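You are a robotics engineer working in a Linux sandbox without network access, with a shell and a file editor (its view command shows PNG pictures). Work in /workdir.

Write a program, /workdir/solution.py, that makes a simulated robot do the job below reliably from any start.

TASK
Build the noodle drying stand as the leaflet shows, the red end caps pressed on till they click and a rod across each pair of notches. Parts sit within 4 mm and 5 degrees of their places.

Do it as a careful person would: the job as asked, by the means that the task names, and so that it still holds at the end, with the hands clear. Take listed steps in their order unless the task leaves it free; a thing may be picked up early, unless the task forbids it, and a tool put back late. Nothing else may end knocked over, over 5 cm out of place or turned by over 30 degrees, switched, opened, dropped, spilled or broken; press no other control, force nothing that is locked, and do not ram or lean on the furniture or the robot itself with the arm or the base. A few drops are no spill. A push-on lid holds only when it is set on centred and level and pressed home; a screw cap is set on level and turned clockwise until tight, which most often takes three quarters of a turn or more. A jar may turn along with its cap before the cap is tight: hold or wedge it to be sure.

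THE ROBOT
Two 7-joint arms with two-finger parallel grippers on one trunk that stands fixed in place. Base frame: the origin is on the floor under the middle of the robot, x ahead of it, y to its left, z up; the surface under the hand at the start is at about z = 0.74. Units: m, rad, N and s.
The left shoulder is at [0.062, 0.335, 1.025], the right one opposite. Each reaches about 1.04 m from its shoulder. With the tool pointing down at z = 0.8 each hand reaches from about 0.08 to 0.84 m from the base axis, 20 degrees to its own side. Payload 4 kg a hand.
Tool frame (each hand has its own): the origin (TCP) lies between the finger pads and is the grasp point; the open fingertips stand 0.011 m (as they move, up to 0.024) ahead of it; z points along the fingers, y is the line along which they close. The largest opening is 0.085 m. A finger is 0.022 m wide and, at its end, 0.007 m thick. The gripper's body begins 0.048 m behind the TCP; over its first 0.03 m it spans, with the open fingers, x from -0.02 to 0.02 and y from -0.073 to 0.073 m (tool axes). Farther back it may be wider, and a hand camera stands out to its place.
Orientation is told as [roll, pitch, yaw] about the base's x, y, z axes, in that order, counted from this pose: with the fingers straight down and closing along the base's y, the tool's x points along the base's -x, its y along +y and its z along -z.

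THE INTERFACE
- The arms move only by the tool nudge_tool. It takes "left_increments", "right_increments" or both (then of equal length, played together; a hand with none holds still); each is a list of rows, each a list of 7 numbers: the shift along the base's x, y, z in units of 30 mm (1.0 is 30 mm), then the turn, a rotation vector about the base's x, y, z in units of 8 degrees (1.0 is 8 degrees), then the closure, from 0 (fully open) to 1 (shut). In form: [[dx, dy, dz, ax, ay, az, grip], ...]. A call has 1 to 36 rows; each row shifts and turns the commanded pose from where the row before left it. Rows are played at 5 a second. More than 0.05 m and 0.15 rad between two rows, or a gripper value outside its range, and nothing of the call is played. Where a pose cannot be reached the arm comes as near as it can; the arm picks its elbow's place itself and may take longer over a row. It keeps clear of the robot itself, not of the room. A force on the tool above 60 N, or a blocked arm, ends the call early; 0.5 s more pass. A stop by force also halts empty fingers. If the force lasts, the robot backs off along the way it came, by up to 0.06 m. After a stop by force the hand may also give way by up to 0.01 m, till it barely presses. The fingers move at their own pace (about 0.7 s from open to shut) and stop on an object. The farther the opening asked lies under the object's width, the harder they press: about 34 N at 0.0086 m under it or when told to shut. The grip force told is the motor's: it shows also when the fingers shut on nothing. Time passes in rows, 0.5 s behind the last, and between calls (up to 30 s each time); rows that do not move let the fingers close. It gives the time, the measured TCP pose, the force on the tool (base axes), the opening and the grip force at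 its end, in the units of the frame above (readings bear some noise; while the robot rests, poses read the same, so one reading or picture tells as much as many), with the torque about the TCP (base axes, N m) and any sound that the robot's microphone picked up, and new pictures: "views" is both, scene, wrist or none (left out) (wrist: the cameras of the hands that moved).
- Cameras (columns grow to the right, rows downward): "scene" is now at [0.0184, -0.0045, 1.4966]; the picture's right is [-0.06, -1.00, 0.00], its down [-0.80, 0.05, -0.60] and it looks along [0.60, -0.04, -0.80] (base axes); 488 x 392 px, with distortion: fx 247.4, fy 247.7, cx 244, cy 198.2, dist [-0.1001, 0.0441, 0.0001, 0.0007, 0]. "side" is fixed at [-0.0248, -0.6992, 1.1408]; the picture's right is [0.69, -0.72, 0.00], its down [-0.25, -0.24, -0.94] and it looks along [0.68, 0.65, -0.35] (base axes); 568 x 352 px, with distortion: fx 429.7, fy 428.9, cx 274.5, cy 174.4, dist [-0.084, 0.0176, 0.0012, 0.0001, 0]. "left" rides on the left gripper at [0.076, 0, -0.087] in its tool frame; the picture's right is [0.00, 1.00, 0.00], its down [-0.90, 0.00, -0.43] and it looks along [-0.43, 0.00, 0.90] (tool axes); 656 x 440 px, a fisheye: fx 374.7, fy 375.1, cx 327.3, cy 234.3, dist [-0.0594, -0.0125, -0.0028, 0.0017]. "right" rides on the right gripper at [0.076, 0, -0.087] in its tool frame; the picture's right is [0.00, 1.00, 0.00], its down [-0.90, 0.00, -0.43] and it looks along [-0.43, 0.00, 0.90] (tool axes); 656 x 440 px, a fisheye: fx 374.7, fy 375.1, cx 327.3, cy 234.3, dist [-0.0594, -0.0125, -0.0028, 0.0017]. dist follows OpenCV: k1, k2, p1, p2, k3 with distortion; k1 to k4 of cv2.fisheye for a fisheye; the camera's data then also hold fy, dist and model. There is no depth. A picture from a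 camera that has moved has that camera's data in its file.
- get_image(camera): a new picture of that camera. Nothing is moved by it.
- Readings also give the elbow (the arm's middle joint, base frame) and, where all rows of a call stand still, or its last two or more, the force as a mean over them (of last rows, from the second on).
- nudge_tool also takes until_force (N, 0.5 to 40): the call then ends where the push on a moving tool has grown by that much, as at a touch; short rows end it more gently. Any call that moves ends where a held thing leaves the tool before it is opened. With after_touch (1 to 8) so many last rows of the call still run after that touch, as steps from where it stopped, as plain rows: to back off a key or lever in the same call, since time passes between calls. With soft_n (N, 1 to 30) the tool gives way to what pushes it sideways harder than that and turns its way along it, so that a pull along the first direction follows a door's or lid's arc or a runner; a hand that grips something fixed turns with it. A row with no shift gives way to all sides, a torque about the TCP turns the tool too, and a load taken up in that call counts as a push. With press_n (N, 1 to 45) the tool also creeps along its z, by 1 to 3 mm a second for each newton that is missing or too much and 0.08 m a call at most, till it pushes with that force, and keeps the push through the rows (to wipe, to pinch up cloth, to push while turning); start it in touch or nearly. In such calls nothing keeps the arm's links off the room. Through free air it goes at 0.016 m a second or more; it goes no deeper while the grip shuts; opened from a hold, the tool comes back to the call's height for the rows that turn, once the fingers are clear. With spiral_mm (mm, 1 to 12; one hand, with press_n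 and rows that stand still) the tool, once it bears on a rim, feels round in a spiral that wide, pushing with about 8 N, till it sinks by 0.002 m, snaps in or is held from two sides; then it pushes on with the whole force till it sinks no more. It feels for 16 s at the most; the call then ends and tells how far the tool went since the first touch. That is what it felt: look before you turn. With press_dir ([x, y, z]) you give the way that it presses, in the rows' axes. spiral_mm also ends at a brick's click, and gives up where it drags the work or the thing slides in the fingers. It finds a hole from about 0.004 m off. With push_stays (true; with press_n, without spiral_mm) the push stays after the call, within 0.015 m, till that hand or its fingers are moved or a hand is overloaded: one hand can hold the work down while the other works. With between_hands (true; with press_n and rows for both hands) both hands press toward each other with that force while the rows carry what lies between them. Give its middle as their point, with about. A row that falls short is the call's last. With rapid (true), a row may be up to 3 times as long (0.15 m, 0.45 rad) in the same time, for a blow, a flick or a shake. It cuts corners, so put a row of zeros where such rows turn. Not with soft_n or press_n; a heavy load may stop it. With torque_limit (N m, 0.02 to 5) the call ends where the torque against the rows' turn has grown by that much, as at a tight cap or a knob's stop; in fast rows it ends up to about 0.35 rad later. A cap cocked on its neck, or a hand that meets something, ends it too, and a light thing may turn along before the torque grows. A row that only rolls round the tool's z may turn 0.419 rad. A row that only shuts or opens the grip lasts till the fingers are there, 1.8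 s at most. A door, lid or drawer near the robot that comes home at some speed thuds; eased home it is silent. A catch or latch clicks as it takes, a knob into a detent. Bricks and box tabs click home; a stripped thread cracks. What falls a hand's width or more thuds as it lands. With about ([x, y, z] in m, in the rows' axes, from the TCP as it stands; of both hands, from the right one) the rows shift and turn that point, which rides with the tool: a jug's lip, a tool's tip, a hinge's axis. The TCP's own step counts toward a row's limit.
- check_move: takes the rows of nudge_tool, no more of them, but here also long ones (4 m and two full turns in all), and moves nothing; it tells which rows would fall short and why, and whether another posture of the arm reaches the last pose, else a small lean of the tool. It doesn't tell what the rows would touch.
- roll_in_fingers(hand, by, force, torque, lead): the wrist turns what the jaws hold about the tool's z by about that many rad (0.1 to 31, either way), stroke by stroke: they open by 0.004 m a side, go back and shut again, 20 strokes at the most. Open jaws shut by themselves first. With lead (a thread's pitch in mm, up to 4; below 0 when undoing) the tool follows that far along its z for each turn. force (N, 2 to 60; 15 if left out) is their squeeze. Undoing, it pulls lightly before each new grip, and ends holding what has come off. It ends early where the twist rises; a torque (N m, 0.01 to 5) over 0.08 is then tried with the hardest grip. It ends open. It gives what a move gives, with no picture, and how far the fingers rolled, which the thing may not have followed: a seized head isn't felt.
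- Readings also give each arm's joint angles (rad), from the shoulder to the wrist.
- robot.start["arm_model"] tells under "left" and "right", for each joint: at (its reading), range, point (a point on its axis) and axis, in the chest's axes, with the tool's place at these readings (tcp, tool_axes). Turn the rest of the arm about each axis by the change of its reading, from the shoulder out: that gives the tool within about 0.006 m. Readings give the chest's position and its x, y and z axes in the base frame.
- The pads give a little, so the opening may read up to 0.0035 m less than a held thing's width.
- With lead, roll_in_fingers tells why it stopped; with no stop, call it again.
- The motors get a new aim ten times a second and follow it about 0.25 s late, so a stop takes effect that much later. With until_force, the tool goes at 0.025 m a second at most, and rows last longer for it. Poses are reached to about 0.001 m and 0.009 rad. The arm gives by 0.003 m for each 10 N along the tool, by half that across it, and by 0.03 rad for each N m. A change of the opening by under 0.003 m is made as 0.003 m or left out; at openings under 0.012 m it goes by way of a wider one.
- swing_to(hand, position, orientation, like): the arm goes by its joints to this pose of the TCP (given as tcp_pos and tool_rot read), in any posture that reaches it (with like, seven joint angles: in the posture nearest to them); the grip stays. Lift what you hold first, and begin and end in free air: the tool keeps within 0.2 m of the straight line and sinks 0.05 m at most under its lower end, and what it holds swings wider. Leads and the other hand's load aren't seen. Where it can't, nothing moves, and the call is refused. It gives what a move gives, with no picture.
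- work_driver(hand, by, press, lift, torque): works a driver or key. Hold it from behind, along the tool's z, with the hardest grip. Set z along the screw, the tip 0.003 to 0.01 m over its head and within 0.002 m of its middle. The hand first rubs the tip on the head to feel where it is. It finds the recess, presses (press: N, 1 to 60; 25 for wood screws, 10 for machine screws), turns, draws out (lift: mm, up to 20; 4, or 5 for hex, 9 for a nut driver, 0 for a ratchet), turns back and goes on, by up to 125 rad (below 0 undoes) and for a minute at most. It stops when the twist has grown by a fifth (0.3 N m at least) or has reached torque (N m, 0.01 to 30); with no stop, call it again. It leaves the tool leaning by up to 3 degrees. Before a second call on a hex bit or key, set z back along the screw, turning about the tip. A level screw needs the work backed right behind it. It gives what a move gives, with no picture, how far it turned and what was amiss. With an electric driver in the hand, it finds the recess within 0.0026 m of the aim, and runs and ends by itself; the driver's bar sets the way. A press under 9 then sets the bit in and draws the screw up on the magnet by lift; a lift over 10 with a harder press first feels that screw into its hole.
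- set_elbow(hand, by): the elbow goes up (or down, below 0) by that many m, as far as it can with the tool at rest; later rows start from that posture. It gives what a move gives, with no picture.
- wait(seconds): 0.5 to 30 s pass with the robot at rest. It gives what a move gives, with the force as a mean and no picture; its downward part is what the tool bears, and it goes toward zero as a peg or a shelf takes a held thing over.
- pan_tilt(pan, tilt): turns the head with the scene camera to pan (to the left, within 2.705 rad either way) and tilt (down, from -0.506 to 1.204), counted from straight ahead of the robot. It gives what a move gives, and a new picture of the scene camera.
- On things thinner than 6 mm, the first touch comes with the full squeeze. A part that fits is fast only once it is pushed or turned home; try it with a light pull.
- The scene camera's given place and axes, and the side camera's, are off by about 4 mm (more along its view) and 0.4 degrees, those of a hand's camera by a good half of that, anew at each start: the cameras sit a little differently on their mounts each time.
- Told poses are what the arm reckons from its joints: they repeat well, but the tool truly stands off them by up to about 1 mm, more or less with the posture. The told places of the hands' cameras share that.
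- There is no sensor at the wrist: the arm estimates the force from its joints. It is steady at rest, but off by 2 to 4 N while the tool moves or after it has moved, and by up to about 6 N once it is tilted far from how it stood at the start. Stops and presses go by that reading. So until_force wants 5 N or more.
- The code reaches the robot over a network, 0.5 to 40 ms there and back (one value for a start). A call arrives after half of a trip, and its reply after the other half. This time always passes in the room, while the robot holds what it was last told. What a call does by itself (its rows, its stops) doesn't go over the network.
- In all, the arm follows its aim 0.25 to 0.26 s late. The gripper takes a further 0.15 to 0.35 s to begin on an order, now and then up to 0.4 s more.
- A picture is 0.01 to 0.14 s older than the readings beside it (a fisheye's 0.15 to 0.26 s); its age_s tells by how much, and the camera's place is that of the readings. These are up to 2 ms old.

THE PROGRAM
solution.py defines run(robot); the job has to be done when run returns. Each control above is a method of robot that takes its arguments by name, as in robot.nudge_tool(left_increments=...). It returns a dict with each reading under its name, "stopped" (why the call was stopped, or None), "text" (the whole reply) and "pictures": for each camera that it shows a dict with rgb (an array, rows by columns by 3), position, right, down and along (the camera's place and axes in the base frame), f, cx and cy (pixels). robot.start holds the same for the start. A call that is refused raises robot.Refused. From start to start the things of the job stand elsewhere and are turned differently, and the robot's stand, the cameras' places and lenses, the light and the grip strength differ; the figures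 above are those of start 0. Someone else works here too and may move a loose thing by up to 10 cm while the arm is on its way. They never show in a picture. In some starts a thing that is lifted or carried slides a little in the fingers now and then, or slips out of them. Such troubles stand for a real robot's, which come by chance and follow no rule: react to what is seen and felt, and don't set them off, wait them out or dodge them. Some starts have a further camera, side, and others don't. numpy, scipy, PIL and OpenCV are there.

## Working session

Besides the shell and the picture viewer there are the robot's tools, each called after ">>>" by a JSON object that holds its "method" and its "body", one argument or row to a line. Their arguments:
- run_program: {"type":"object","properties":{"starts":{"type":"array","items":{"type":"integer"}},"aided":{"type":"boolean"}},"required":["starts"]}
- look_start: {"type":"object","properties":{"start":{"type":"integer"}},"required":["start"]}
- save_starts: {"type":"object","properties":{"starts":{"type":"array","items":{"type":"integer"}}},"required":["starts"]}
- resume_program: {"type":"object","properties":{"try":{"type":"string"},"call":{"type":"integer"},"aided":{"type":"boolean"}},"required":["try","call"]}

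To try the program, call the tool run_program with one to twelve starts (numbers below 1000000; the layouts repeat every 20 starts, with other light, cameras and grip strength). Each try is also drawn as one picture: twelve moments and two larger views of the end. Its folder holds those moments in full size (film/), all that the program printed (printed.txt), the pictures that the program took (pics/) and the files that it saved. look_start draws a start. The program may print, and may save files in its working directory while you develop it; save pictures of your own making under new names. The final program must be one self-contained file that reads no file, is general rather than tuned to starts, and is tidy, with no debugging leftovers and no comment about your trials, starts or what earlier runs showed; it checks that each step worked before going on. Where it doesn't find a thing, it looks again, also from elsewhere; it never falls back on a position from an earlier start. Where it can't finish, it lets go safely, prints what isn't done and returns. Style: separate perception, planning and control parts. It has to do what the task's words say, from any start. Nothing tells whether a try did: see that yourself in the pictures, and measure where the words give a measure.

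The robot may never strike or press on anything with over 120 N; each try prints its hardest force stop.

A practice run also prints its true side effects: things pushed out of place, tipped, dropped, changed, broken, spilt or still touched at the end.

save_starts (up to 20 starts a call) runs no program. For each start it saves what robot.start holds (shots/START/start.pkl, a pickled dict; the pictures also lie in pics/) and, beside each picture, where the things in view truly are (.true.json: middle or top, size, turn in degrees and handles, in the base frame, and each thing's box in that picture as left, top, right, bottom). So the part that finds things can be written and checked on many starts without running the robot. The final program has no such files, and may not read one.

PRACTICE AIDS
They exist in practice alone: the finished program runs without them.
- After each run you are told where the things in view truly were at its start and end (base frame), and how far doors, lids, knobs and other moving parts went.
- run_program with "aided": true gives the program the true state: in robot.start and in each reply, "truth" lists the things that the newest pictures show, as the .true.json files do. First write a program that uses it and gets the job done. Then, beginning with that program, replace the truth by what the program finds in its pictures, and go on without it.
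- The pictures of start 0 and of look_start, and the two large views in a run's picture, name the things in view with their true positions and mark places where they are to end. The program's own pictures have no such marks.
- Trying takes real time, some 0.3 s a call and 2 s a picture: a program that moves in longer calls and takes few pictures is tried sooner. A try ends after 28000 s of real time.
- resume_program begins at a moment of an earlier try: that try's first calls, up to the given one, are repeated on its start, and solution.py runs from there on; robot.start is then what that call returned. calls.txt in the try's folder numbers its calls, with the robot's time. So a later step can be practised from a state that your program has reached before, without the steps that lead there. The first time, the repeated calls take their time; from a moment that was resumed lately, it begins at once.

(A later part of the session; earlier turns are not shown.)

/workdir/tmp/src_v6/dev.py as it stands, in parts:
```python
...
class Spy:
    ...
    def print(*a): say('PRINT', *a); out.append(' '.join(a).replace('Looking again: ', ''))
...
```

>>> {"method": "run_program", "body": {
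  "starts": [700,701,702,703,704,705,706,707,708,709,710,711],
  "aided": false
}}

```text
start 700: the program ran to its end; ended at 606 s after 388 calls; force stops 0; side effects: none; picture: runs/035_start700/film.png
truly, at the start (base frame, m): wooden base middle [0.576, -0.102, 0.755], turned -93.0 degrees; post middle [0.658, -0.387, 0.831], turned -90.0 degrees; post middle [0.603, -0.387, 0.831], turned -90.0 degrees; post middle [0.548, -0.387, 0.831], turned -90.0 degrees; post middle [0.493, -0.387, 0.831], turned -90.0 degrees; notched rail middle [0.455, -0.122, 0.75], turned -87.0 degrees; notched rail middle [0.403, -0.025, 0.75], turned -90.0 degrees; noodle rod middle [0.555, 0.085, 0.758], turned -90.0 degrees; noodle rod middle [0.529, 0.119, 0.758], turned -91.0 degrees; noodle rod middle [0.533, 0.156, 0.758], turned -90.0 degrees; noodle rod middle [0.533, 0.19, 0.758], turned -90.0 degrees; noodle rod middle [0.533, 0.228, 0.758], turned -90.0 degrees; noodle rod middle [0.562, 0.31, 0.746], turned -95.0 degrees; red end cap middle [0.784, -0.343, 0.751], turned -34.0 degrees; red end cap middle [0.543, -0.286, 0.751], turned 85.0 degrees; red end cap middle [0.409, -0.278, 0.751], turned -101.0 degrees
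truly, at the end (base frame, m): wooden base middle [0.576, -0.102, 0.755], turned -93.0 degrees; post middle [0.509, -0.22, 0.836], turned -94.0 degrees; post middle [0.629, -0.227, 0.836], turned -94.0 degrees; post middle [0.524, 0.023, 0.836], turned -93.0 degrees; post middle [0.644, 0.017, 0.836], turned -93.0 degrees; notched rail middle [0.637, -0.105, 0.905], turned -93.0 degrees; notched rail middle [0.516, -0.098, 0.905], turned -93.0 degrees; noodle rod middle [0.583, -0.011, 0.913], turned -93.0 degrees; noodle rod middle [0.58, -0.048, 0.913], turned -93.0 degrees; noodle rod middle [0.578, -0.084, 0.913], turned -93.0 degrees; noodle rod middle [0.575, -0.119, 0.913], turned -93.0 degrees; noodle rod middle [0.57, -0.191, 0.913], turned 87.0 degrees; noodle rod middle [0.571, -0.155, 0.913], turned 87.0 degrees; red end cap middle [0.509, -0.22, 0.926], turned -4.0 degrees; red end cap middle [0.629, -0.227, 0.926], turned 51.0 degrees; red end cap middle [0.524, 0.023, 0.926], turned -105.0 degrees
The stand is built.

start 701: the program ran to its end; ended at 648 s after 381 calls; force stops 0; side effects: none; picture: runs/035_start701/film.png
truly, at the start (base frame, m): wooden base middle [0.582, -0.039, 0.755], turned -94.0 degrees; post middle [0.658, -0.337, 0.831], turned -90.0 degrees; post middle [0.603, -0.337, 0.831], turned -90.0 degrees; post middle [0.548, -0.337, 0.831], turned -90.0 degrees; post middle [0.493, -0.337, 0.831], turned -90.0 degrees; notched rail middle [0.457, -0.049, 0.75], turned -89.0 degrees; notched rail middle [0.39, -0.083, 0.75], turned -90.0 degrees; noodle rod middle [0.526, 0.132, 0.758], turned -90.0 degrees; noodle rod middle [0.533, 0.17, 0.758], turned -90.0 degrees; noodle rod middle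 [0.533, 0.206, 0.758], turned -90.0 degrees; noodle rod middle [0.533, 0.24, 0.758], turned -90.0 degrees; noodle rod middle [0.515, 0.277, 0.758], turned -89.0 degrees; noodle rod middle [0.593, 0.34, 0.746], turned -93.0 degrees; red end cap middle [0.744, -0.334, 0.751], turned -53.0 degrees; red end cap middle [0.616, -0.221, 0.751], turned -91.0 degrees; red end cap middle [0.55, -0.22, 0.751], turned -88.0 degrees
truly, at the end (base frame, m): wooden base middle [0.582, -0.039, 0.755], turned -94.0 degrees; post middle [0.513, -0.156, 0.836], turned -94.0 degrees; post middle [0.633, -0.166, 0.836], turned -94.0 degrees; post middle [0.532, 0.087, 0.836], turned -95.0 degrees; post middle [0.651, 0.078, 0.836], turned -94.0 degrees; notched rail middle [0.523, -0.035, 0.905], turned -95.0 degrees; notched rail middle [0.642, -0.044, 0.905], turned -94.0 degrees; noodle rod middle [0.589, 0.051, 0.913], turned -94.0 degrees; noodle rod middle [0.584, -0.021, 0.913], turned -94.0 degrees; noodle rod middle [0.581, -0.057, 0.913], turned -94.0 degrees; noodle rod middle [0.579, -0.093, 0.913], turned -94.0 degrees; noodle rod middle [0.574, -0.129, 0.913], turned -94.0 degrees; noodle rod middle [0.587, 0.015, 0.913], turned 86.0 degrees; red end cap middle [0.633, -0.166, 0.926], turned 4.0 degrees; red end cap middle [0.513, -0.156, 0.926], turned -95.0 degrees; red end cap middle [0.532, 0.087, 0.926], turned -91.0 degrees
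The stand is built.

start 702: the program ran to its end; ended at 670 s after 387 calls; force stops 0; side effects: none; picture: runs/035_start702/film.png
truly, at the start (base frame, m): wooden base middle [0.628, 0.004, 0.755], turned -91.0 degrees; post middle [0.708, -0.287, 0.831], turned -90.0 degrees; post middle [0.653, -0.287, 0.831], turned -90.0 degrees; post middle [0.598, -0.287, 0.831], turned -90.0 degrees; post middle [0.543, -0.287, 0.831], turned -90.0 degrees; notched rail middle [0.508, 0.011, 0.75], turned -86.0 degrees; notched rail middle [0.452, -0.008, 0.75], turned -87.0 degrees; noodle rod middle [0.583, 0.184, 0.758], turned -90.0 degrees; noodle rod middle [0.583, 0.22, 0.758], turned -90.0 degrees; noodle rod middle [0.583, 0.256, 0.758], turned -90.0 degrees; noodle rod middle [0.583, 0.29, 0.758], turned -90.0 degrees; noodle rod middle [0.583, 0.328, 0.758], turned -90.0 degrees; noodle rod middle [0.56, 0.402, 0.746], turned -91.0 degrees; red end cap middle [0.651, -0.224, 0.751], turned -32.0 degrees; red end cap middle [0.599, -0.178, 0.751], turned 57.0 degrees; red end cap middle [0.55, -0.187, 0.751], turned -89.0 degrees
truly, at the end (base frame, m): wooden base middle [0.63, 0.005, 0.755], turned -91.0 degrees; post middle [0.571, 0.128, 0.836], turned -90.0 degrees; post middle [0.691, 0.126, 0.836], turned -91.0 degrees; post middle [0.688, -0.118, 0.836], turned -91.0 degrees; post middle [0.568, -0.116, 0.836], turned -86.0 degrees; notched rail middle [0.689, 0.004, 0.905], turned -91.0 degrees; notched rail middle [0.57, 0.005, 0.905], turned -91.0 degrees; noodle rod middle [0.632, 0.095, 0.913], turned -91.0 degrees; noodle rod middle [0.63, 0.059, 0.913], turned -91.0 degrees; noodle rod middle [0.629, 0.022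, 0.913], turned -91.0 degrees; noodle rod middle [0.628, -0.013, 0.913], turned -91.0 degrees; noodle rod middle [0.629, -0.049, 0.913], turned -91.0 degrees; noodle rod middle [0.628, -0.086, 0.913], turned -91.0 degrees; red end cap middle [0.688, -0.118, 0.926], turned -34.0 degrees; red end cap middle [0.691, 0.126, 0.926], turned 42.0 degrees; red end cap middle [0.571, 0.128, 0.926], turned -58.0 degrees
The stand is built.

start 703: the program ran to its end; ended at 692 s after 415 calls; force stops 0; side effects: none; picture: runs/035_start703/film.png
truly, at the start (base frame, m): wooden base middle [0.482, -0.115, 0.755], turned -86.0 degrees; post middle [0.558, -0.387, 0.831], turned -90.0 degrees; post middle [0.503, -0.387, 0.831], turned -90.0 degrees; post middle [0.448, -0.387, 0.831], turned -90.0 degrees; post middle [0.393, -0.387, 0.831], turned -90.0 degrees; notched rail middle [0.361, -0.097, 0.75], turned -90.0 degrees; notched rail middle [0.295, -0.124, 0.75], turned -87.0 degrees; noodle rod middle [0.433, 0.084, 0.758], turned -90.0 degrees; noodle rod middle [0.433, 0.12, 0.758], turned -90.0 degrees; noodle rod middle [0.433, 0.156, 0.758], turned -90.0 degrees; noodle rod middle [0.427, 0.192, 0.758], turned -91.0 degrees; noodle rod middle [0.433, 0.228, 0.758], turned -90.0 degrees; noodle rod middle [0.375, 0.296, 0.746], turned -107.0 degrees; red end cap middle [0.538, -0.342, 0.751], turned 18.0 degrees; red end cap middle [0.462, -0.304, 0.751], turned -82.0 degrees; red end cap middle [0.34, -0.317, 0.751], turned 172.0 degrees
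truly, at the end (base frame, m): wooden base middle [0.482, -0.115, 0.755], turned -86.0 degrees; post middle [0.55, -0.233, 0.836], turned -86.0 degrees; post middle [0.534, 0.011, 0.836], turned -86.0 degrees; post middle [0.414, 0.003, 0.836], turned -84.0 degrees; post middle [0.43, -0.24, 0.836], turned -86.0 degrees; notched rail middle [0.422, -0.119, 0.905], turned -86.0 degrees; notched rail middle [0.542, -0.111, 0.905], turned -86.0 degrees; noodle rod middle [0.476, -0.025, 0.913], turned -86.0 degrees; noodle rod middle [0.481, -0.098, 0.913], turned -86.0 degrees; noodle rod middle [0.483, -0.133, 0.913], turned -86.0 degrees; noodle rod middle [0.485, -0.169, 0.913], turned -86.0 degrees; noodle rod middle [0.487, -0.205, 0.913], turned -86.0 degrees; noodle rod middle [0.477, -0.061, 0.913], turned -86.0 degrees; red end cap middle [0.43, -0.24, 0.926], turned 25.0 degrees; red end cap middle [0.534, 0.011, 0.926], turned -107.0 degrees; red end cap middle [0.414, 0.003, 0.926], turned 115.0 degrees
Looking again: a cap is not where it was.
The stand is built.

start 704: the program ran to its end; ended at 620 s after 387 calls; force stops 0; side effects: none; picture: runs/035_start704/film.png
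truly, at the start (base frame, m): wooden base middle [0.537, -0.036, 0.755], turned -93.0 degrees; post middle [0.608, -0.337, 0.831], turned -90.0 degrees; post middle [0.553, -0.337, 0.831], turned -90.0 degrees; post middle [0.498, -0.337, 0.831], turned -90.0 degrees; post middle [0.443, -0.337, 0.831], turned -90.0 degrees; notched rail middle [0.409, -0.051, 0.75], turned -93.0 degrees; notched rail middle [0.332, -0.008, 0.75], turned -90.0 degrees; noodle rod middle [0.483, 0.134, 0.758], turned -90.0 degrees; noodle rod middle [0.471, 0.169, 0.758], turned -91.0 degrees; noodle rod middle [0.483, 0.206, 0.758], turned -90.0 degrees; noodle rod middle [0.483, 0.24, 0.758], turned -90.0 degrees; noodle rod middle [0.483, 0.278, 0.758], turned -90.0 degrees; noodle rod middle [0.506, 0.352, 0.746], turned -101.0 degrees; red end cap middle [0.613, -0.263, 0.751], turned 108.0 degrees; red end cap middle [0.568, -0.268, 0.751], turned -69.0 degrees; red end cap middle [0.478, -0.266, 0.751], turned 166.0 degrees
truly, at the end (base frame, m): wooden base middle [0.537, -0.036, 0.755], turned -93.0 degrees; post middle [0.471, -0.155, 0.836], turned -93.0 degrees; post middle [0.603, 0.083, 0.836], turned -87.0 degrees; post middle [0.483, 0.088, 0.836], turned -92.0 degrees; post middle [0.591, -0.161, 0.836], turned -92.0 degrees; notched rail middle [0.597, -0.04, 0.905], turned -93.0 degrees; notched rail middle [0.477, -0.033, 0.905], turned -93.0 degrees; noodle rod middle [0.542, 0.054, 0.913], turned -93.0 degrees; noodle rod middle [0.54, 0.017, 0.913], turned -93.0 degrees; noodle rod middle [0.538, -0.019, 0.913], turned -93.0 degrees; noodle rod middle [0.536, -0.054, 0.913], turned -93.0 degrees; noodle rod middle [0.532, -0.09, 0.913], turned -93.0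 degrees; noodle rod middle [0.533, -0.126, 0.913], turned -93.0 degrees; red end cap middle [0.591, -0.161, 0.926], turned 135.0 degrees; red end cap middle [0.483, 0.088, 0.926], turned -42.0 degrees; red end cap middle [0.603, 0.083, 0.926], turned 163.0 degrees
The stand is built.

start 705: the program ran to its end; ended at 639 s after 389 calls; force stops 0; side effects: none; picture: runs/035_start705/film.png
truly, at the start (base frame, m): wooden base middle [0.434, 0.011, 0.755], turned -88.0 degrees; post middle [0.508, -0.287, 0.831], turned -90.0 degrees; post middle [0.453, -0.287, 0.831], turned -90.0 degrees; post middle [0.398, -0.287, 0.831], turned -90.0 degrees; post middle [0.343, -0.287, 0.831], turned -90.0 degrees; notched rail middle [0.301, -0.012, 0.75], turned -88.0 degrees; notched rail middle [0.247, 0.038, 0.75], turned 91.0 degrees; noodle rod middle [0.383, 0.184, 0.758], turned -90.0 degrees; noodle rod middle [0.375, 0.22, 0.758], turned -90.0 degrees; noodle rod middle [0.383, 0.256, 0.758], turned -90.0 degrees; noodle rod middle [0.383, 0.29, 0.758], turned -90.0 degrees; noodle rod middle [0.366, 0.327, 0.758], turned -89.0 degrees; noodle rod middle [0.392, 0.397, 0.746], turned -98.0 degrees; red end cap middle [0.632, -0.241, 0.751], turned -24.0 degrees; red end cap middle [0.271, -0.216, 0.751], turned -81.0 degrees; red end cap middle [0.358, -0.191, 0.751], turned -137.0 degrees
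truly, at the end (base frame, m): wooden base middle [0.435, 0.012, 0.755], turned -88.0 degrees; post middle [0.49, 0.136, 0.836], turned -81.0 degrees; post middle [0.37, 0.132, 0.836], turned -88.0 degrees; post middle [0.499, -0.108, 0.836], turned -88.0 degrees; post middle [0.379, -0.112, 0.836], turned -88.0 degrees; notched rail middle [0.494, 0.014, 0.905], turned -88.0 degrees; notched rail middle [0.374, 0.01, 0.905], turned 92.0 degrees; noodle rod middle [0.43, 0.102, 0.913], turned -88.0 degrees; noodle rod middle [0.432, 0.066, 0.913], turned -88.0 degrees; noodle rod middle [0.435, 0.029, 0.913], turned -88.0 degrees; noodle rod middle [0.435, -0.006, 0.913], turned -88.0 degrees; noodle rod middle [0.436, -0.043, 0.913], turned -88.0 degrees; noodle rod middle [0.438, -0.078, 0.913], turned -88.0 degrees; red end cap middle [0.37, 0.132, 0.926], turned -22.0 degrees; red end cap middle [0.379, -0.113, 0.926], turned -80.0 degrees; red end cap middle [0.499, -0.108, 0.926], turned -166.0 degrees
The stand is built.

start 706: the program ran to its end; ended at 661 s after 380 calls; force stops 0; side effects: none; picture: runs/035_start706/film.png
truly, at the start (base frame, m): wooden base middle [0.433, -0.133, 0.755], turned -92.0 degrees; post middle [0.508, -0.437, 0.831], turned -90.0 degrees; post middle [0.453, -0.437, 0.831], turned -90.0 degrees; post middle [0.398, -0.437, 0.831], turned -90.0 degrees; post middle [0.343, -0.437, 0.831], turned -90.0 degrees; notched rail middle [0.314, -0.157, 0.75], turned -88.0 degrees; notched rail middle [0.246, -0.19, 0.75], turned -88.0 degrees; noodle rod middle [0.383, 0.034, 0.758], turned -90.0 degrees; noodle rod middle [0.39, 0.07, 0.758], turned -90.0 degrees; noodle rod middle [0.404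, 0.106, 0.758], turned -89.0 degrees; noodle rod middle [0.383, 0.14, 0.758], turned -90.0 degrees; noodle rod middle [0.374, 0.175, 0.758], turned -90.0 degrees; noodle rod middle [0.387, 0.261, 0.746], turned -85.0 degrees; red end cap middle [0.429, -0.37, 0.751], turned -22.0 degrees; red end cap middle [0.394, -0.325, 0.751], turned -113.0 degrees; red end cap middle [0.34, -0.351, 0.751], turned -101.0 degrees
truly, at the end (base frame, m): wooden base middle [0.433, -0.133, 0.755], turned -92.0 degrees; post middle [0.497, -0.013, 0.836], turned -91.0 degrees; post middle [0.376, -0.009, 0.836], turned -92.0 degrees; post middle [0.489, -0.257, 0.836], turned -91.0 degrees; post middle [0.369, -0.253, 0.836], turned -92.0 degrees; notched rail middle [0.493, -0.135, 0.905], turned -92.0 degrees; notched rail middle [0.373, -0.131, 0.905], turned -92.0 degrees; noodle rod middle [0.436, -0.044, 0.913], turned -92.0 degrees; noodle rod middle [0.434, -0.079, 0.913], turned -92.0 degrees; noodle rod middle [0.433, -0.115, 0.913], turned -92.0 degrees; noodle rod middle [0.434, -0.15, 0.913], turned -92.0 degrees; noodle rod middle [0.431, -0.187, 0.913], turned -92.0 degrees; noodle rod middle [0.431, -0.222, 0.913], turned -92.0 degrees; red end cap middle [0.497, -0.013, 0.928], turned -24.0 degrees; red end cap middle [0.376, -0.009, 0.926], turned -174.0 degrees; red end cap middle [0.489, -0.257, 0.926], turned -12.0 degrees
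The stand is built.

start 707: the program ran to its end; ended at 603 s after 387 calls; force stops 0; side effects: none; picture: runs/035_start707/film.png
truly, at the start (base frame, m): wooden base middle [0.477, -0.096, 0.755], turned -87.0 degrees; post middle [0.558, -0.387, 0.831], turned -90.0 degrees; post middle [0.503, -0.387, 0.831], turned -90.0 degrees; post middle [0.448, -0.387, 0.831], turned -90.0 degrees; post middle [0.393, -0.387, 0.831], turned -90.0 degrees; notched rail middle [0.355, -0.084, 0.75], turned -92.0 degrees; notched rail middle [0.301, -0.111, 0.75], turned -86.0 degrees; noodle rod middle [0.433, 0.084, 0.758], turned -90.0 degrees; noodle rod middle [0.433, 0.12, 0.758], turned -90.0 degrees; noodle rod middle [0.426, 0.154, 0.758], turned -90.0 degrees; noodle rod middle [0.433, 0.19, 0.758], turned -90.0 degrees; noodle rod middle [0.417, 0.227, 0.758], turned -90.0 degrees; noodle rod middle [0.431, 0.304, 0.746], turned -86.0 degrees; red end cap middle [0.562, -0.427, 0.751], turned -82.0 degrees; red end cap middle [0.498, -0.313, 0.751], turned -9.0 degrees; red end cap middle [0.344, -0.312, 0.751], turned -75.0 degrees
truly, at the end (base frame, m): wooden base middle [0.477, -0.096, 0.755], turned -87.0 degrees; post middle [0.543, -0.215, 0.836], turned -87.0 degrees; post middle [0.531, 0.029, 0.836], turned -87.0 degrees; post middle [0.411, 0.022, 0.836], turned -87.0 degrees; post middle [0.423, -0.221, 0.836], turned -87.0 degrees; notched rail middle [0.537, -0.093, 0.905], turned -87.0 degrees; notched rail middle [0.417, -0.1, 0.905], turned -87.0 degrees; noodle rod middle [0.473, -0.006, 0.913], turned -87.0 degrees; noodle rod middle [0.475, -0.043, 0.913], turned -87.0 degrees; noodle rod middle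 [0.476, -0.079, 0.913], turned -87.0 degrees; noodle rod middle [0.478, -0.115, 0.913], turned -87.0 degrees; noodle rod middle [0.48, -0.15, 0.913], turned -87.0 degrees; noodle rod middle [0.482, -0.186, 0.913], turned -87.0 degrees; red end cap middle [0.531, 0.029, 0.926], turned -78.0 degrees; red end cap middle [0.411, 0.022, 0.926], turned -7.0 degrees; red end cap middle [0.543, -0.215, 0.926], turned -132.0 degrees
The stand is built.

start 708: the program ran to its end; ended at 601 s after 381 calls; force stops 0; side effects: none; picture: runs/035_start708/film.png
truly, at the start (base frame, m): wooden base middle [0.536, -0.169, 0.755], turned -90.0 degrees; post middle [0.608, -0.437, 0.831], turned -90.0 degrees; post middle [0.553, -0.437, 0.831], turned -90.0 degrees; post middle [0.498, -0.437, 0.831], turned -90.0 degrees; post middle [0.443, -0.437, 0.831], turned -90.0 degrees; notched rail middle [0.408, -0.155, 0.75], turned -87.0 degrees; notched rail middle [0.34, -0.135, 0.75], turned -92.0 degrees; noodle rod middle [0.483, 0.034, 0.758], turned -90.0 degrees; noodle rod middle [0.474, 0.069, 0.758], turned -89.0 degrees; noodle rod middle [0.483, 0.106, 0.758], turned -90.0 degrees; noodle rod middle [0.483, 0.14, 0.758], turned -90.0 degrees; noodle rod middle [0.483, 0.178, 0.758], turned -90.0 degrees; noodle rod middle [0.458, 0.255, 0.746], turned -74.0 degrees; red end cap middle [0.624, -0.375, 0.751], turned -102.0 degrees; red end cap middle [0.556, -0.375, 0.751], turned -88.0 degrees; red end cap middle [0.383, -0.336, 0.751], turned -94.0 degrees
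truly, at the end (base frame, m): wooden base middle [0.536, -0.169, 0.755], turned -90.0 degrees; post middle [0.475, -0.291, 0.836], turned -91.0 degrees; post middle [0.476, -0.047, 0.836], turned -90.0 degrees; post middle [0.596, -0.047, 0.836], turned -91.0 degrees; post middle [0.596, -0.291, 0.836], turned -91.0 degrees; notched rail middle [0.596, -0.169, 0.905], turned -90.0 degrees; notched rail middle [0.476, -0.168, 0.905], turned -90.0 degrees; noodle rod middle [0.536, -0.079, 0.913], turned -90.0 degrees; noodle rod middle [0.536, -0.115, 0.913], turned -90.0 degrees; noodle rod middle [0.535, -0.151, 0.913], turned -90.0 degrees; noodle rod middle [0.535, -0.187, 0.913], turned -90.0 degrees; noodle rod middle [0.535, -0.258, 0.913], turned -90.0 degrees; noodle rod middle [0.536, -0.222, 0.913], turned -90.0 degrees; red end cap middle [0.596, -0.291, 0.928], turned -73.0 degrees; red end cap middle [0.596, -0.047, 0.926], turned -88.0 degrees; red end cap middle [0.475, -0.291, 0.926], turned -125.0 degrees
The stand is built.

start 709: the program ran to its end; ended at 606 s after 376 calls; force stops 0; side effects: none; picture: runs/035_start709/film.png
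truly, at the start (base frame, m): wooden base middle [0.533, -0.047, 0.755], turned -90.0 degrees; post middle [0.608, -0.337, 0.831], turned -90.0 degrees; post middle [0.553, -0.337, 0.831], turned -90.0 degrees; post middle [0.498, -0.337, 0.831], turned -90.0 degrees; post middle [0.443, -0.337, 0.831], turned -90.0 degrees; notched rail middle [0.417, -0.065, 0.75], turned -93.0 degrees; notched rail middle [0.345, -0.139, 0.75], turned -90.0 degrees; noodle rod middle [0.482, 0.132, 0.758], turned -90.0 degrees; noodle rod middle [0.471, 0.17, 0.758], turned -91.0 degrees; noodle rod middle [0.483, 0.206, 0.758], turned -90.0 degrees; noodle rod middle [0.545, 0.241, 0.758], turned -87.0 degrees; noodle rod middle [0.483, 0.278, 0.758], turned -90.0 degrees; noodle rod middle [0.483, 0.312, 0.758], turned -90.0 degrees; red end cap middle [0.568, -0.266, 0.751], turned -119.0 degrees; red end cap middle [0.396, -0.273, 0.751], turned 114.0 degrees; red end cap middle [0.458, -0.283, 0.751], turned -103.0 degrees
truly, at the end (base frame, m): wooden base middle [0.534, -0.046, 0.755], turned -90.0 degrees; post middle [0.474, -0.168, 0.836], turned -90.0 degrees; post middle [0.474, 0.076, 0.836], turned -90.0 degrees; post middle [0.595, 0.076, 0.836], turned -82.0 degrees; post middle [0.594, -0.168, 0.836], turned -90.0 degrees; notched rail middle [0.474, -0.046, 0.905], turned -90.0 degrees; notched rail middle [0.594, -0.046, 0.905], turned -90.0 degrees; noodle rod middle [0.534, 0.044, 0.913], turned -90.0 degrees; noodle rod middle [0.535, 0.008, 0.913], turned -90.0 degrees; noodle rod middle [0.533, -0.028, 0.913], turned -90.0 degrees; noodle rod middle [0.535, -0.064, 0.913], turned 90.0 degrees; noodle rod middle [0.534, -0.1, 0.913], turned -90.0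 degrees; noodle rod middle [0.533, -0.136, 0.913], turned -90.0 degrees; red end cap middle [0.595, 0.076, 0.928], turned -119.0 degrees; red end cap middle [0.594, -0.168, 0.926], turned 114.0 degrees; red end cap middle [0.474, 0.076, 0.926], turned -103.0 degrees
The stand is built.

start 710: the program ran to its end; ended at 577 s after 386 calls; force stops 0; side effects: none; picture: runs/035_start710/film.png
truly, at the start (base frame, m): wooden base middle [0.493, -0.085, 0.755], turned -90.0 degrees; post middle [0.558, -0.387, 0.831], turned -90.0 degrees; post middle [0.503, -0.387, 0.831], turned -90.0 degrees; post middle [0.448, -0.387, 0.831], turned -90.0 degrees; post middle [0.393, -0.387, 0.831], turned -90.0 degrees; notched rail middle [0.361, -0.109, 0.75], turned -86.0 degrees; notched rail middle [0.295, -0.092, 0.75], turned -95.0 degrees; noodle rod middle [0.433, 0.084, 0.758], turned -90.0 degrees; noodle rod middle [0.433, 0.12, 0.758], turned -90.0 degrees; noodle rod middle [0.449, 0.156, 0.758], turned -90.0 degrees; noodle rod middle [0.433, 0.19, 0.758], turned -90.0 degrees; noodle rod middle [0.433, 0.228, 0.758], turned -90.0 degrees; noodle rod middle [0.458, 0.304, 0.746], turned -110.0 degrees; red end cap middle [0.702, -0.384, 0.751], turned 163.0 degrees; red end cap middle [0.467, -0.302, 0.751], turned 15.0 degrees; red end cap middle [0.419, -0.284, 0.751], turned 116.0 degrees
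truly, at the end (base frame, m): wooden base middle [0.493, -0.085, 0.755], turned -90.0 degrees; post middle [0.553, -0.207, 0.836], turned -90.0 degrees; post middle [0.553, 0.037, 0.836], turned -90.0 degrees; post middle [0.433, 0.037, 0.836], turned -91.0 degrees; post middle [0.433, -0.207, 0.836], turned -90.0 degrees; notched rail middle [0.553, -0.085, 0.905], turned -90.0 degrees; notched rail middle [0.433, -0.084, 0.905], turned -90.0 degrees; noodle rod middle [0.494, 0.005, 0.913], turned -90.0 degrees; noodle rod middle [0.493, -0.031, 0.913], turned -90.0 degrees; noodle rod middle [0.493, -0.067, 0.913], turned -90.0 degrees; noodle rod middle [0.492, -0.103, 0.913], turned -90.0 degrees; noodle rod middle [0.494, -0.139, 0.913], turned -90.0 degrees; noodle rod middle [0.493, -0.175, 0.913], turned -90.0 degrees; red end cap middle [0.433, 0.037, 0.926], turned 164.0 degrees; red end cap middle [0.553, 0.037, 0.926], turned -45.0 degrees; red end cap middle [0.553, -0.207, 0.926], turned 86.0 degrees
The stand is built.

start 711: the program ran to its end; ended at 663 s after 386 calls; force stops 0; side effects: none; picture: runs/035_start711/film.png
truly, at the start (base frame, m): wooden base middle [0.538, 0.066, 0.755], turned -93.0 degrees; post middle [0.608, -0.237, 0.831], turned -90.0 degrees; post middle [0.553, -0.237, 0.831], turned -90.0 degrees; post middle [0.498, -0.237, 0.831], turned -90.0 degrees; post middle [0.443, -0.237, 0.831], turned -90.0 degrees; notched rail middle [0.399, 0.045, 0.75], turned -90.0 degrees; notched rail middle [0.344, 0.048, 0.75], turned -93.0 degrees; noodle rod middle [0.483, 0.234, 0.758], turned -90.0 degrees; noodle rod middle [0.483, 0.27, 0.758], turned -90.0 degrees; noodle rod middle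 [0.483, 0.306, 0.758], turned -90.0 degrees; noodle rod middle [0.492, 0.342, 0.758], turned -90.0 degrees; noodle rod middle [0.481, 0.376, 0.758], turned -90.0 degrees; noodle rod middle [0.494, 0.457, 0.746], turned -93.0 degrees; red end cap middle [0.57, -0.183, 0.751], turned -100.0 degrees; red end cap middle [0.479, -0.128, 0.751], turned 31.0 degrees; red end cap middle [0.346, -0.139, 0.751], turned 7.0 degrees
truly, at the end (base frame, m): wooden base middle [0.54, 0.066, 0.755], turned -93.0 degrees; post middle [0.472, -0.053, 0.836], turned -94.0 degrees; post middle [0.607, 0.184, 0.836], turned -78.0 degrees; post middle [0.592, -0.06, 0.836], turned -90.0 degrees; post middle [0.487, 0.191, 0.836], turned -83.0 degrees; notched rail middle [0.599, 0.061, 0.905], turned -93.0 degrees; notched rail middle [0.48, 0.069, 0.905], turned -94.0 degrees; noodle rod middle [0.542, 0.12, 0.913], turned -93.0 degrees; noodle rod middle [0.545, 0.154, 0.913], turned -93.0 degrees; noodle rod middle [0.54, 0.083, 0.913], turned -94.0 degrees; noodle rod middle [0.538, 0.047, 0.913], turned -94.0 degrees; noodle rod middle [0.536, 0.011, 0.913], turned -93.0 degrees; noodle rod middle [0.533, -0.025, 0.913], turned -93.0 degrees; red end cap middle [0.592, -0.06, 0.926], turned -103.0 degrees; red end cap middle [0.472, -0.052, 0.928], turned 61.0 degrees; red end cap middle [0.607, 0.184, 0.926], turned 3.0 degrees
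The stand is built.
```

```bash
cd /workdir && ls runs/035_start711 runs/035_start711/film | head -40; cat runs/035_start711/printed.txt; tail -3 runs/035_start711/calls.txt; grep -c . runs/035_start711/calls.txt; grep -il "click\|snap" runs/035_start711/* 2>/dev/null
```

```text
runs/035_start711:
calls.txt
film
film.png
pics
printed.txt
solution.py

runs/035_start711/film:
00_0s.png
01_26s.png
02_50s.png
03_72s.png
04_138s.png
05_180s.png
06_228s.png
07_287s.png
08_355s.png
09_441s.png
10_552s.png
11_663s.png
The stand is built.
384 657.3 s get_image
385 660.2 s nudge_tool
386 662.7 s nudge_tool
386
runs/035_start711/solution.py
```

View /workdir/runs/035_start711/film.png

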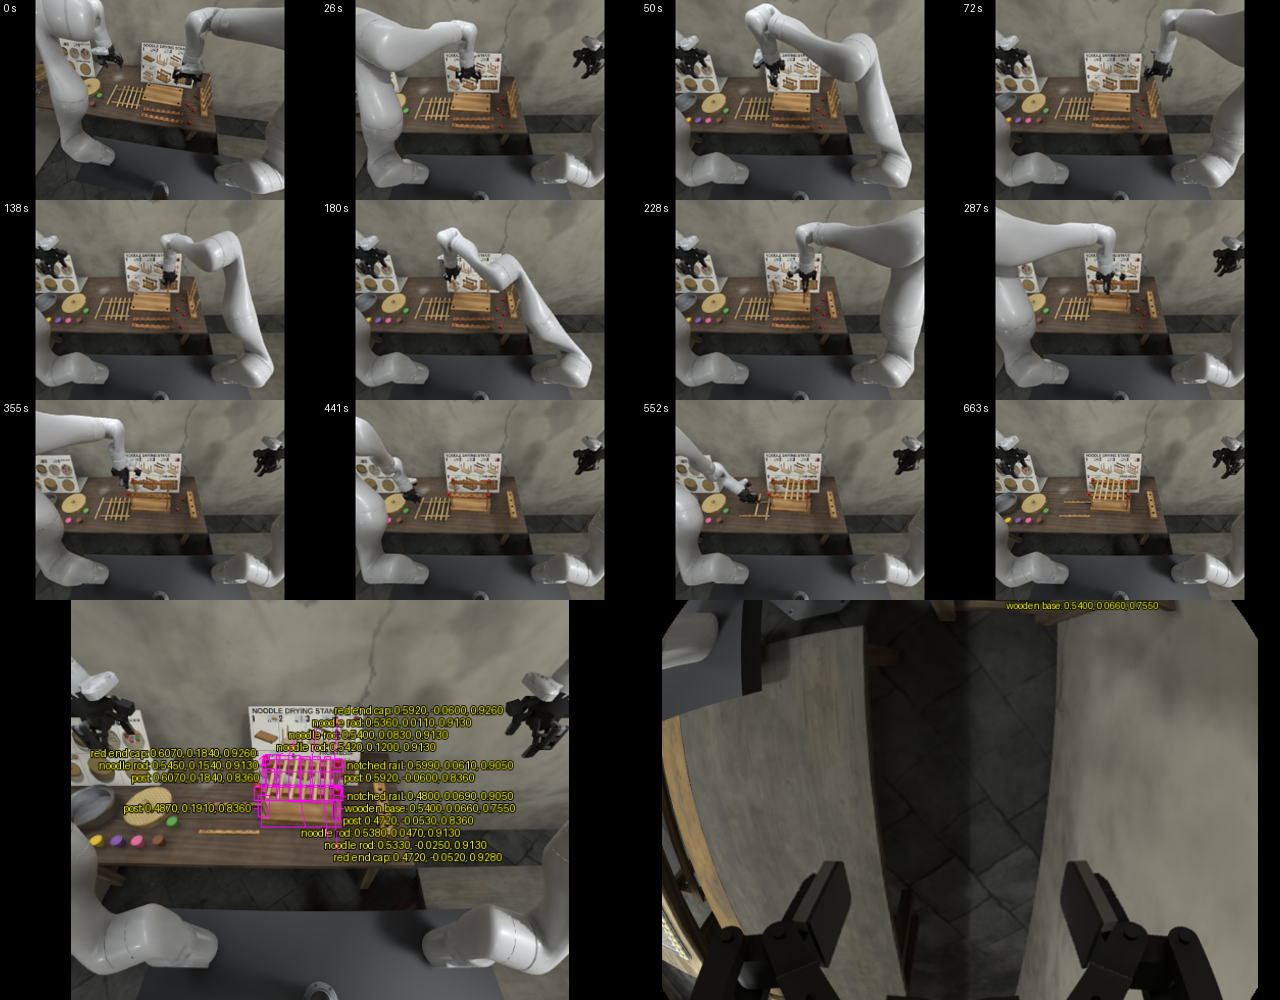

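```bash
cd /workdir && cat > chk.py <<'E'
import numpy as np, sys
def check(n, base, yaw, posts, rails, rods, caps):
    P=np.array(posts)/1e3; b=np.array(base)/1e3; a=np.radians(yaw+90)
    R=lambda a: np.array([[np.cos(a),-np.sin(a)],[np.sin(a),np.cos(a)]])
    def err(pts,seats,a): return [min(np.linalg.norm((np.array(p)/1e3-b)@R(a)-s) for s in seats)*1e3 for p in pts]
    C=[np.array((x,y)) for x in(.06,-.06) for y in(.122,-.122)]
    a=min(a+np.radians(np.linspace(-.5,.5,21)),key=lambda a:sum(np.square(err(posts,C,a))))
    N=[np.array((0,y)) for y in np.arange(-2.5,3)*.036]
    used={int(np.argmin([np.linalg.norm((np.array(p)/1e3-b)@R(a)-s) for s in N])) for p in rods}
    print(n,'max mm: post %.1f rail %.1f rod %.1f cap %.1f'%(max(err(posts,C,a)),max(err(rails,[np.array((.06,0)),np.array((-.06,0))],a)),max(err(rods,N,a)),max(err(caps,C,a))),'notches used',len(used))
for line in sys.stdin:
    v=[int(x) for x in line.split()]
    if not v: continue
    p=list(zip(v[4::2],v[5::2])); assert len(p)==15,(v[0],len(p))
    check(v[0],v[1:3],v[3],p[:4],p[4:6],p[6:12],p[12:])
E
python chk.py <<'E'
700 576 -102 -93 509 -220 629 -227 524 23 644 17 637 -105 516 -98 583 -11 580 -48 578 -84 575 -119 570 -191 571 -155 509 -220 629 -227 524 23
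701 582 -39 -94 513 -156 633 -166 532 87 651 78 523 -35 642 -44 589 51 584 -21 581 -57 579 -93 574 -129 587 15 633 -166 513 -156 532 87
702 630 5 -91 571 128 691 126 688 -118 568 -116 689 4 570 5 632 95 630 59 629 22 628 -13 629 -49 628 -86 688 -118 691 126 571 128
703 482 -115 -86 550 -233 534 11 414 3 430 -240 422 -119 542 -111 476 -25 481 -98 483 -133 485 -169 487 -205 477 -61 430 -240 534 11 414 3
704 537 -36 -93 471 -155 603 83 483 88 591 -161 597 -40 477 -33 542 54 540 17 538 -19 536 -54 532 -90 533 -126 591 -161 483 88 603 83
705 435 12 -88 490 136 370 132 499 -108 379 -112 494 14 374 10 430 102 432 66 435 29 435 -6 436 -43 438 -78 370 132 379 -113 499 -108
706 433 -133 -92 497 -13 376 -9 489 -257 369 -253 493 -135 373 -131 436 -44 434 -79 433 -115 434 -150 431 -187 431 -222 497 -13 376 -9 489 -257
707 477 -96 -87 543 -215 531 29 411 22 423 -221 537 -93 417 -100 473 -6 475 -43 476 -79 478 -115 480 -150 482 -186 531 29 411 22 543 -215
708 536 -169 -90 475 -291 476 -47 596 -47 596 -291 596 -169 476 -168 536 -79 536 -115 535 -151 535 -187 535 -258 536 -222 596 -291 596 -47 475 -291
709 534 -46 -90 474 -168 474 76 595 76 594 -168 474 -46 594 -46 534 44 535 8 533 -28 535 -64 534 -100 533 -136 595 76 594 -168 474 76
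710 493 -85 -90 553 -207 553 37 433 37 433 -207 553 -85 433 -84 494 5 493 -31 493 -67 492 -103 494 -139 493 -175 433 37 553 37 553 -207
711 540 66 -93 472 -53 607 184 592 -60 487 191 599 61 480 69 542 120 545 154 540 83 538 47 536 11 533 -25 592 -60 472 -52 607 184
E
ls runs/035_start711/pics | tail -24
```

```text
700 max mm: post 1.1 rail 1.3 rod 2.0 cap 0.7 notches used 6
701 max mm: post 0.9 rail 1.0 rod 1.2 cap 0.9 notches used 6
702 max mm: post 0.6 rail 1.0 rod 1.8 cap 0.6 notches used 6
703 max mm: post 0.6 rail 0.2 rod 1.5 cap 0.6 notches used 6
704 max mm: post 0.8 rail 1.1 rod 2.4 cap 0.8 notches used 6
705 max mm: post 0.7 rail 1.0 rod 1.8 cap 1.0 notches used 6
706 max mm: post 0.9 rail 0.1 rod 1.9 cap 0.9 notches used 6
707 max mm: post 0.8 rail 1.0 rod 1.2 cap 0.8 notches used 6
708 max mm: post 0.8 rail 0.9 rod 1.3 cap 0.8 notches used 6
709 max mm: post 0.8 rail 0.1 rod 1.0 cap 0.8 notches used 6
710 max mm: post 0.0 rail 1.0 rod 1.0 cap 0.0 notches used 6
711 max mm: post 1.1 rail 1.6 rod 1.9 cap 0.7 notches used 6
394_left.json
394_left.png
399_left.json
399_left.png
404_left.json
404_left.png
407_left.json
407_left.png
409_left.json
409_left.png
411_left.json
411_left.png
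413_left.json
413_left.png
417_right.json
417_right.png
419_right.json
419_right.png
421_right.json
421_right.png
423_right.json
423_right.png
425_right.json
425_right.png
```

```bash
cd /workdir && cat > ends.py <<'E'
import sys,glob,cv2,numpy as np
ims=[]
for d in sorted(glob.glob('runs/%s_start*'%sys.argv[1])):
    f=sorted(glob.glob(d+'/pics/*.png'),key=lambda s:int(s.split('/')[-1].split('_')[0]))
    im=cv2.imread(f[int(sys.argv[2])]); im=cv2.resize(im[:400,80:580],(450,360),interpolation=cv2.INTER_AREA)
    cv2.putText(im,d[-3:],(5,25),0,0.8,(0,255,255),2); ims.append(im)
while len(ims)%4: ims.append(0*ims[0])
cv2.imwrite('tmp/ends.png',np.vstack([np.hstack(ims[i:i+4]) for i in range(0,len(ims),4)]))
E
python ends.py 035 -3
```

```text
(no output)
```

View /workdir/tmp/ends.png

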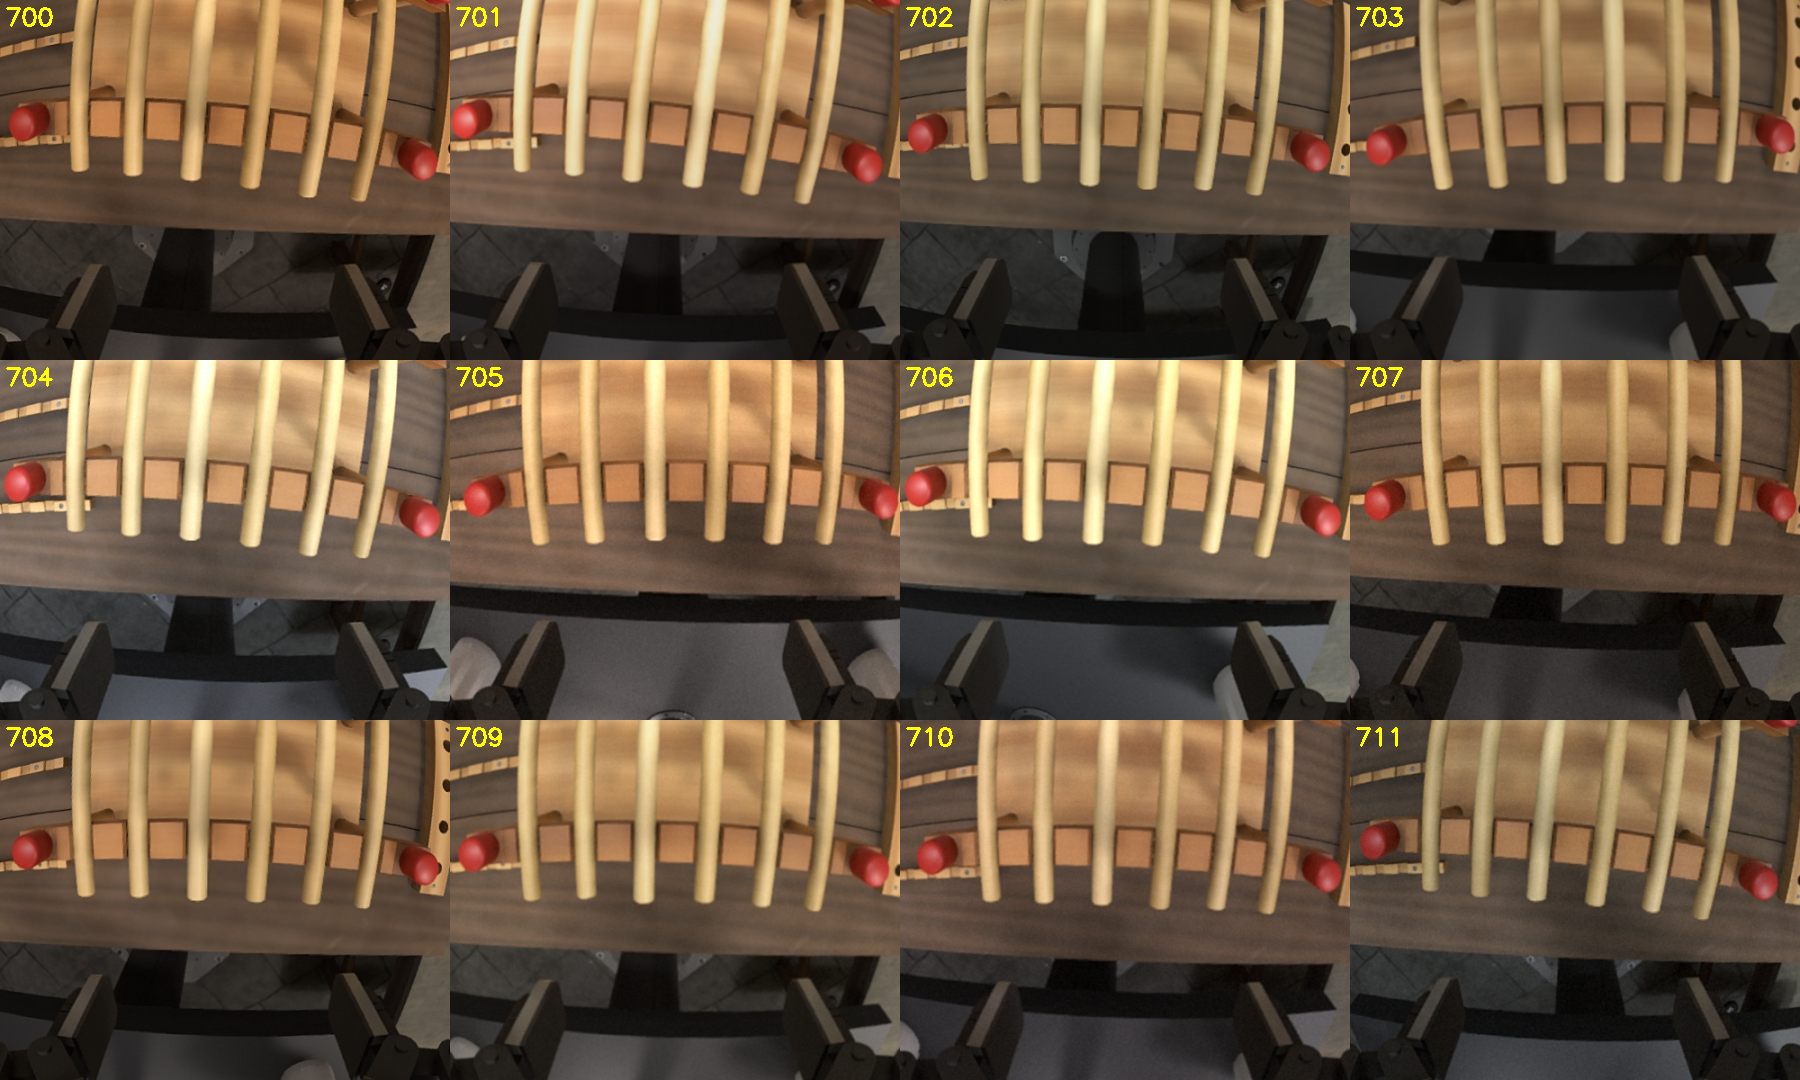

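```bash
cd /workdir && python ends.py 035 -5
```

```text
(no output)
```

View /workdir/tmp/ends.png

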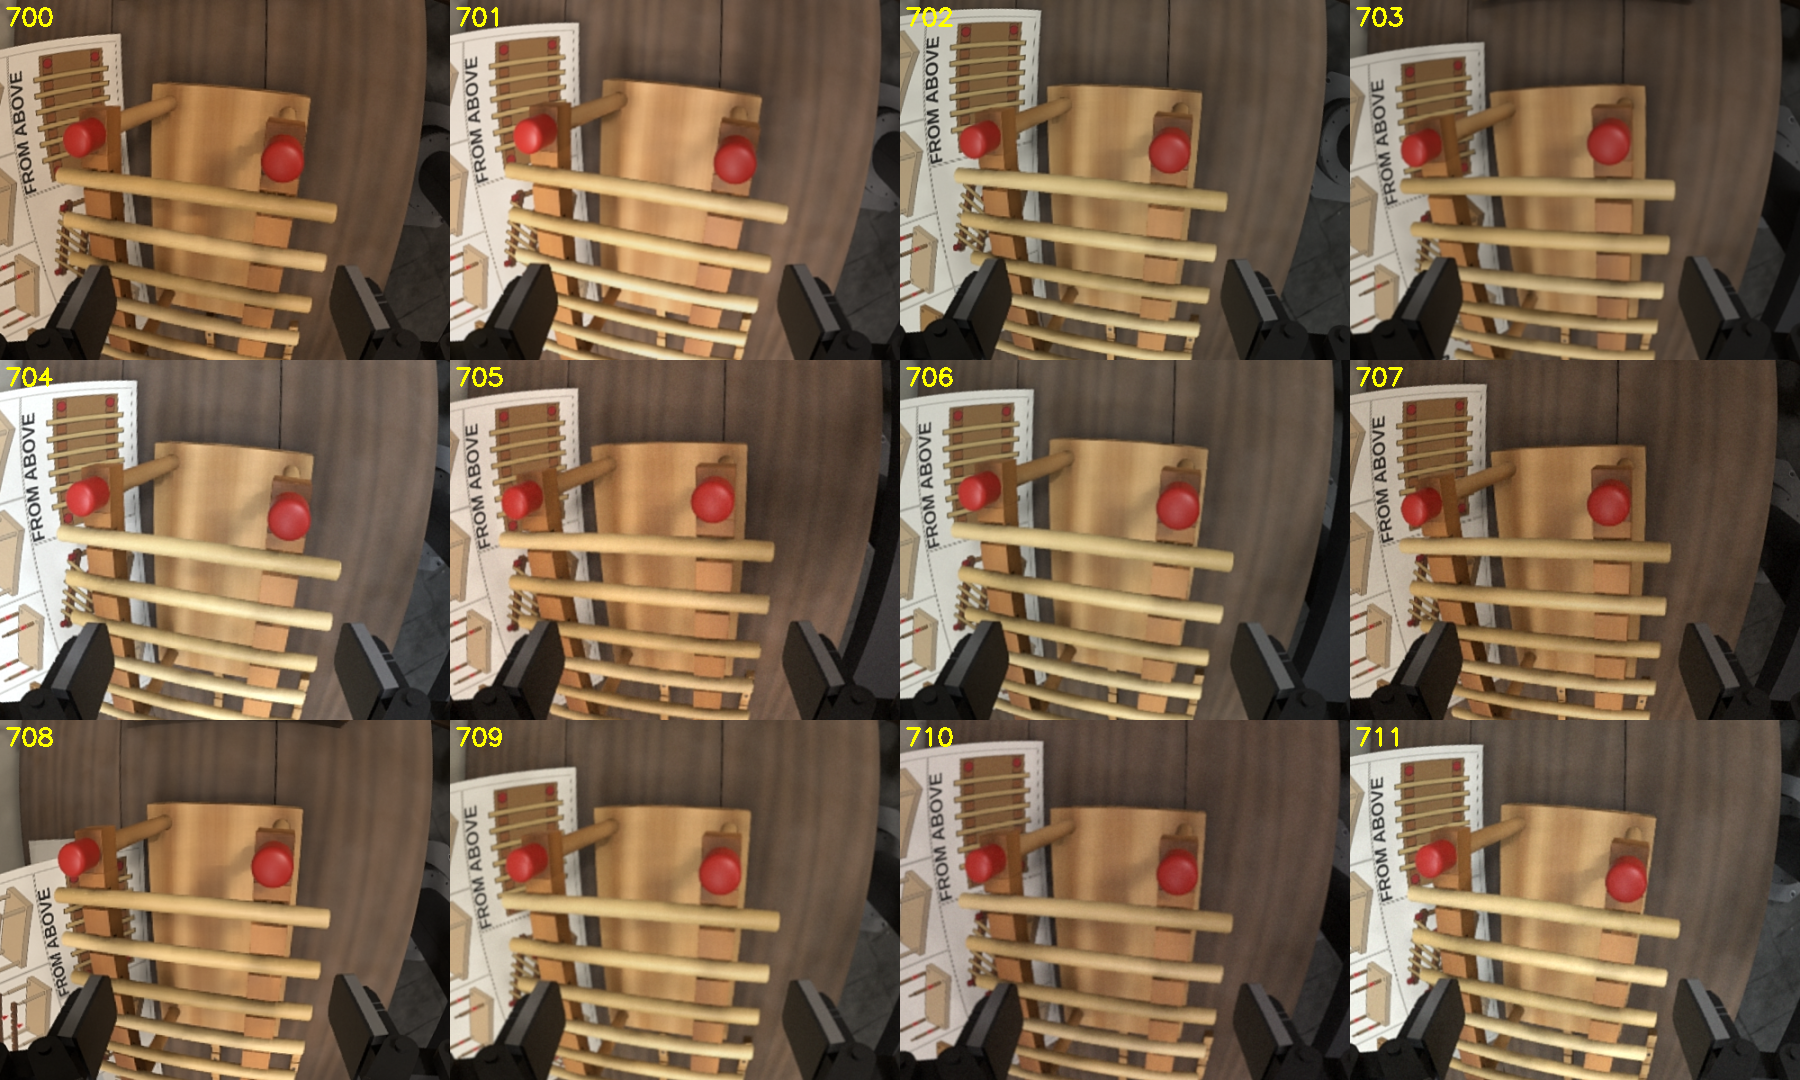

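```bash
cd /workdir && python ends.py 035 -10
```

```text
(no output)
```

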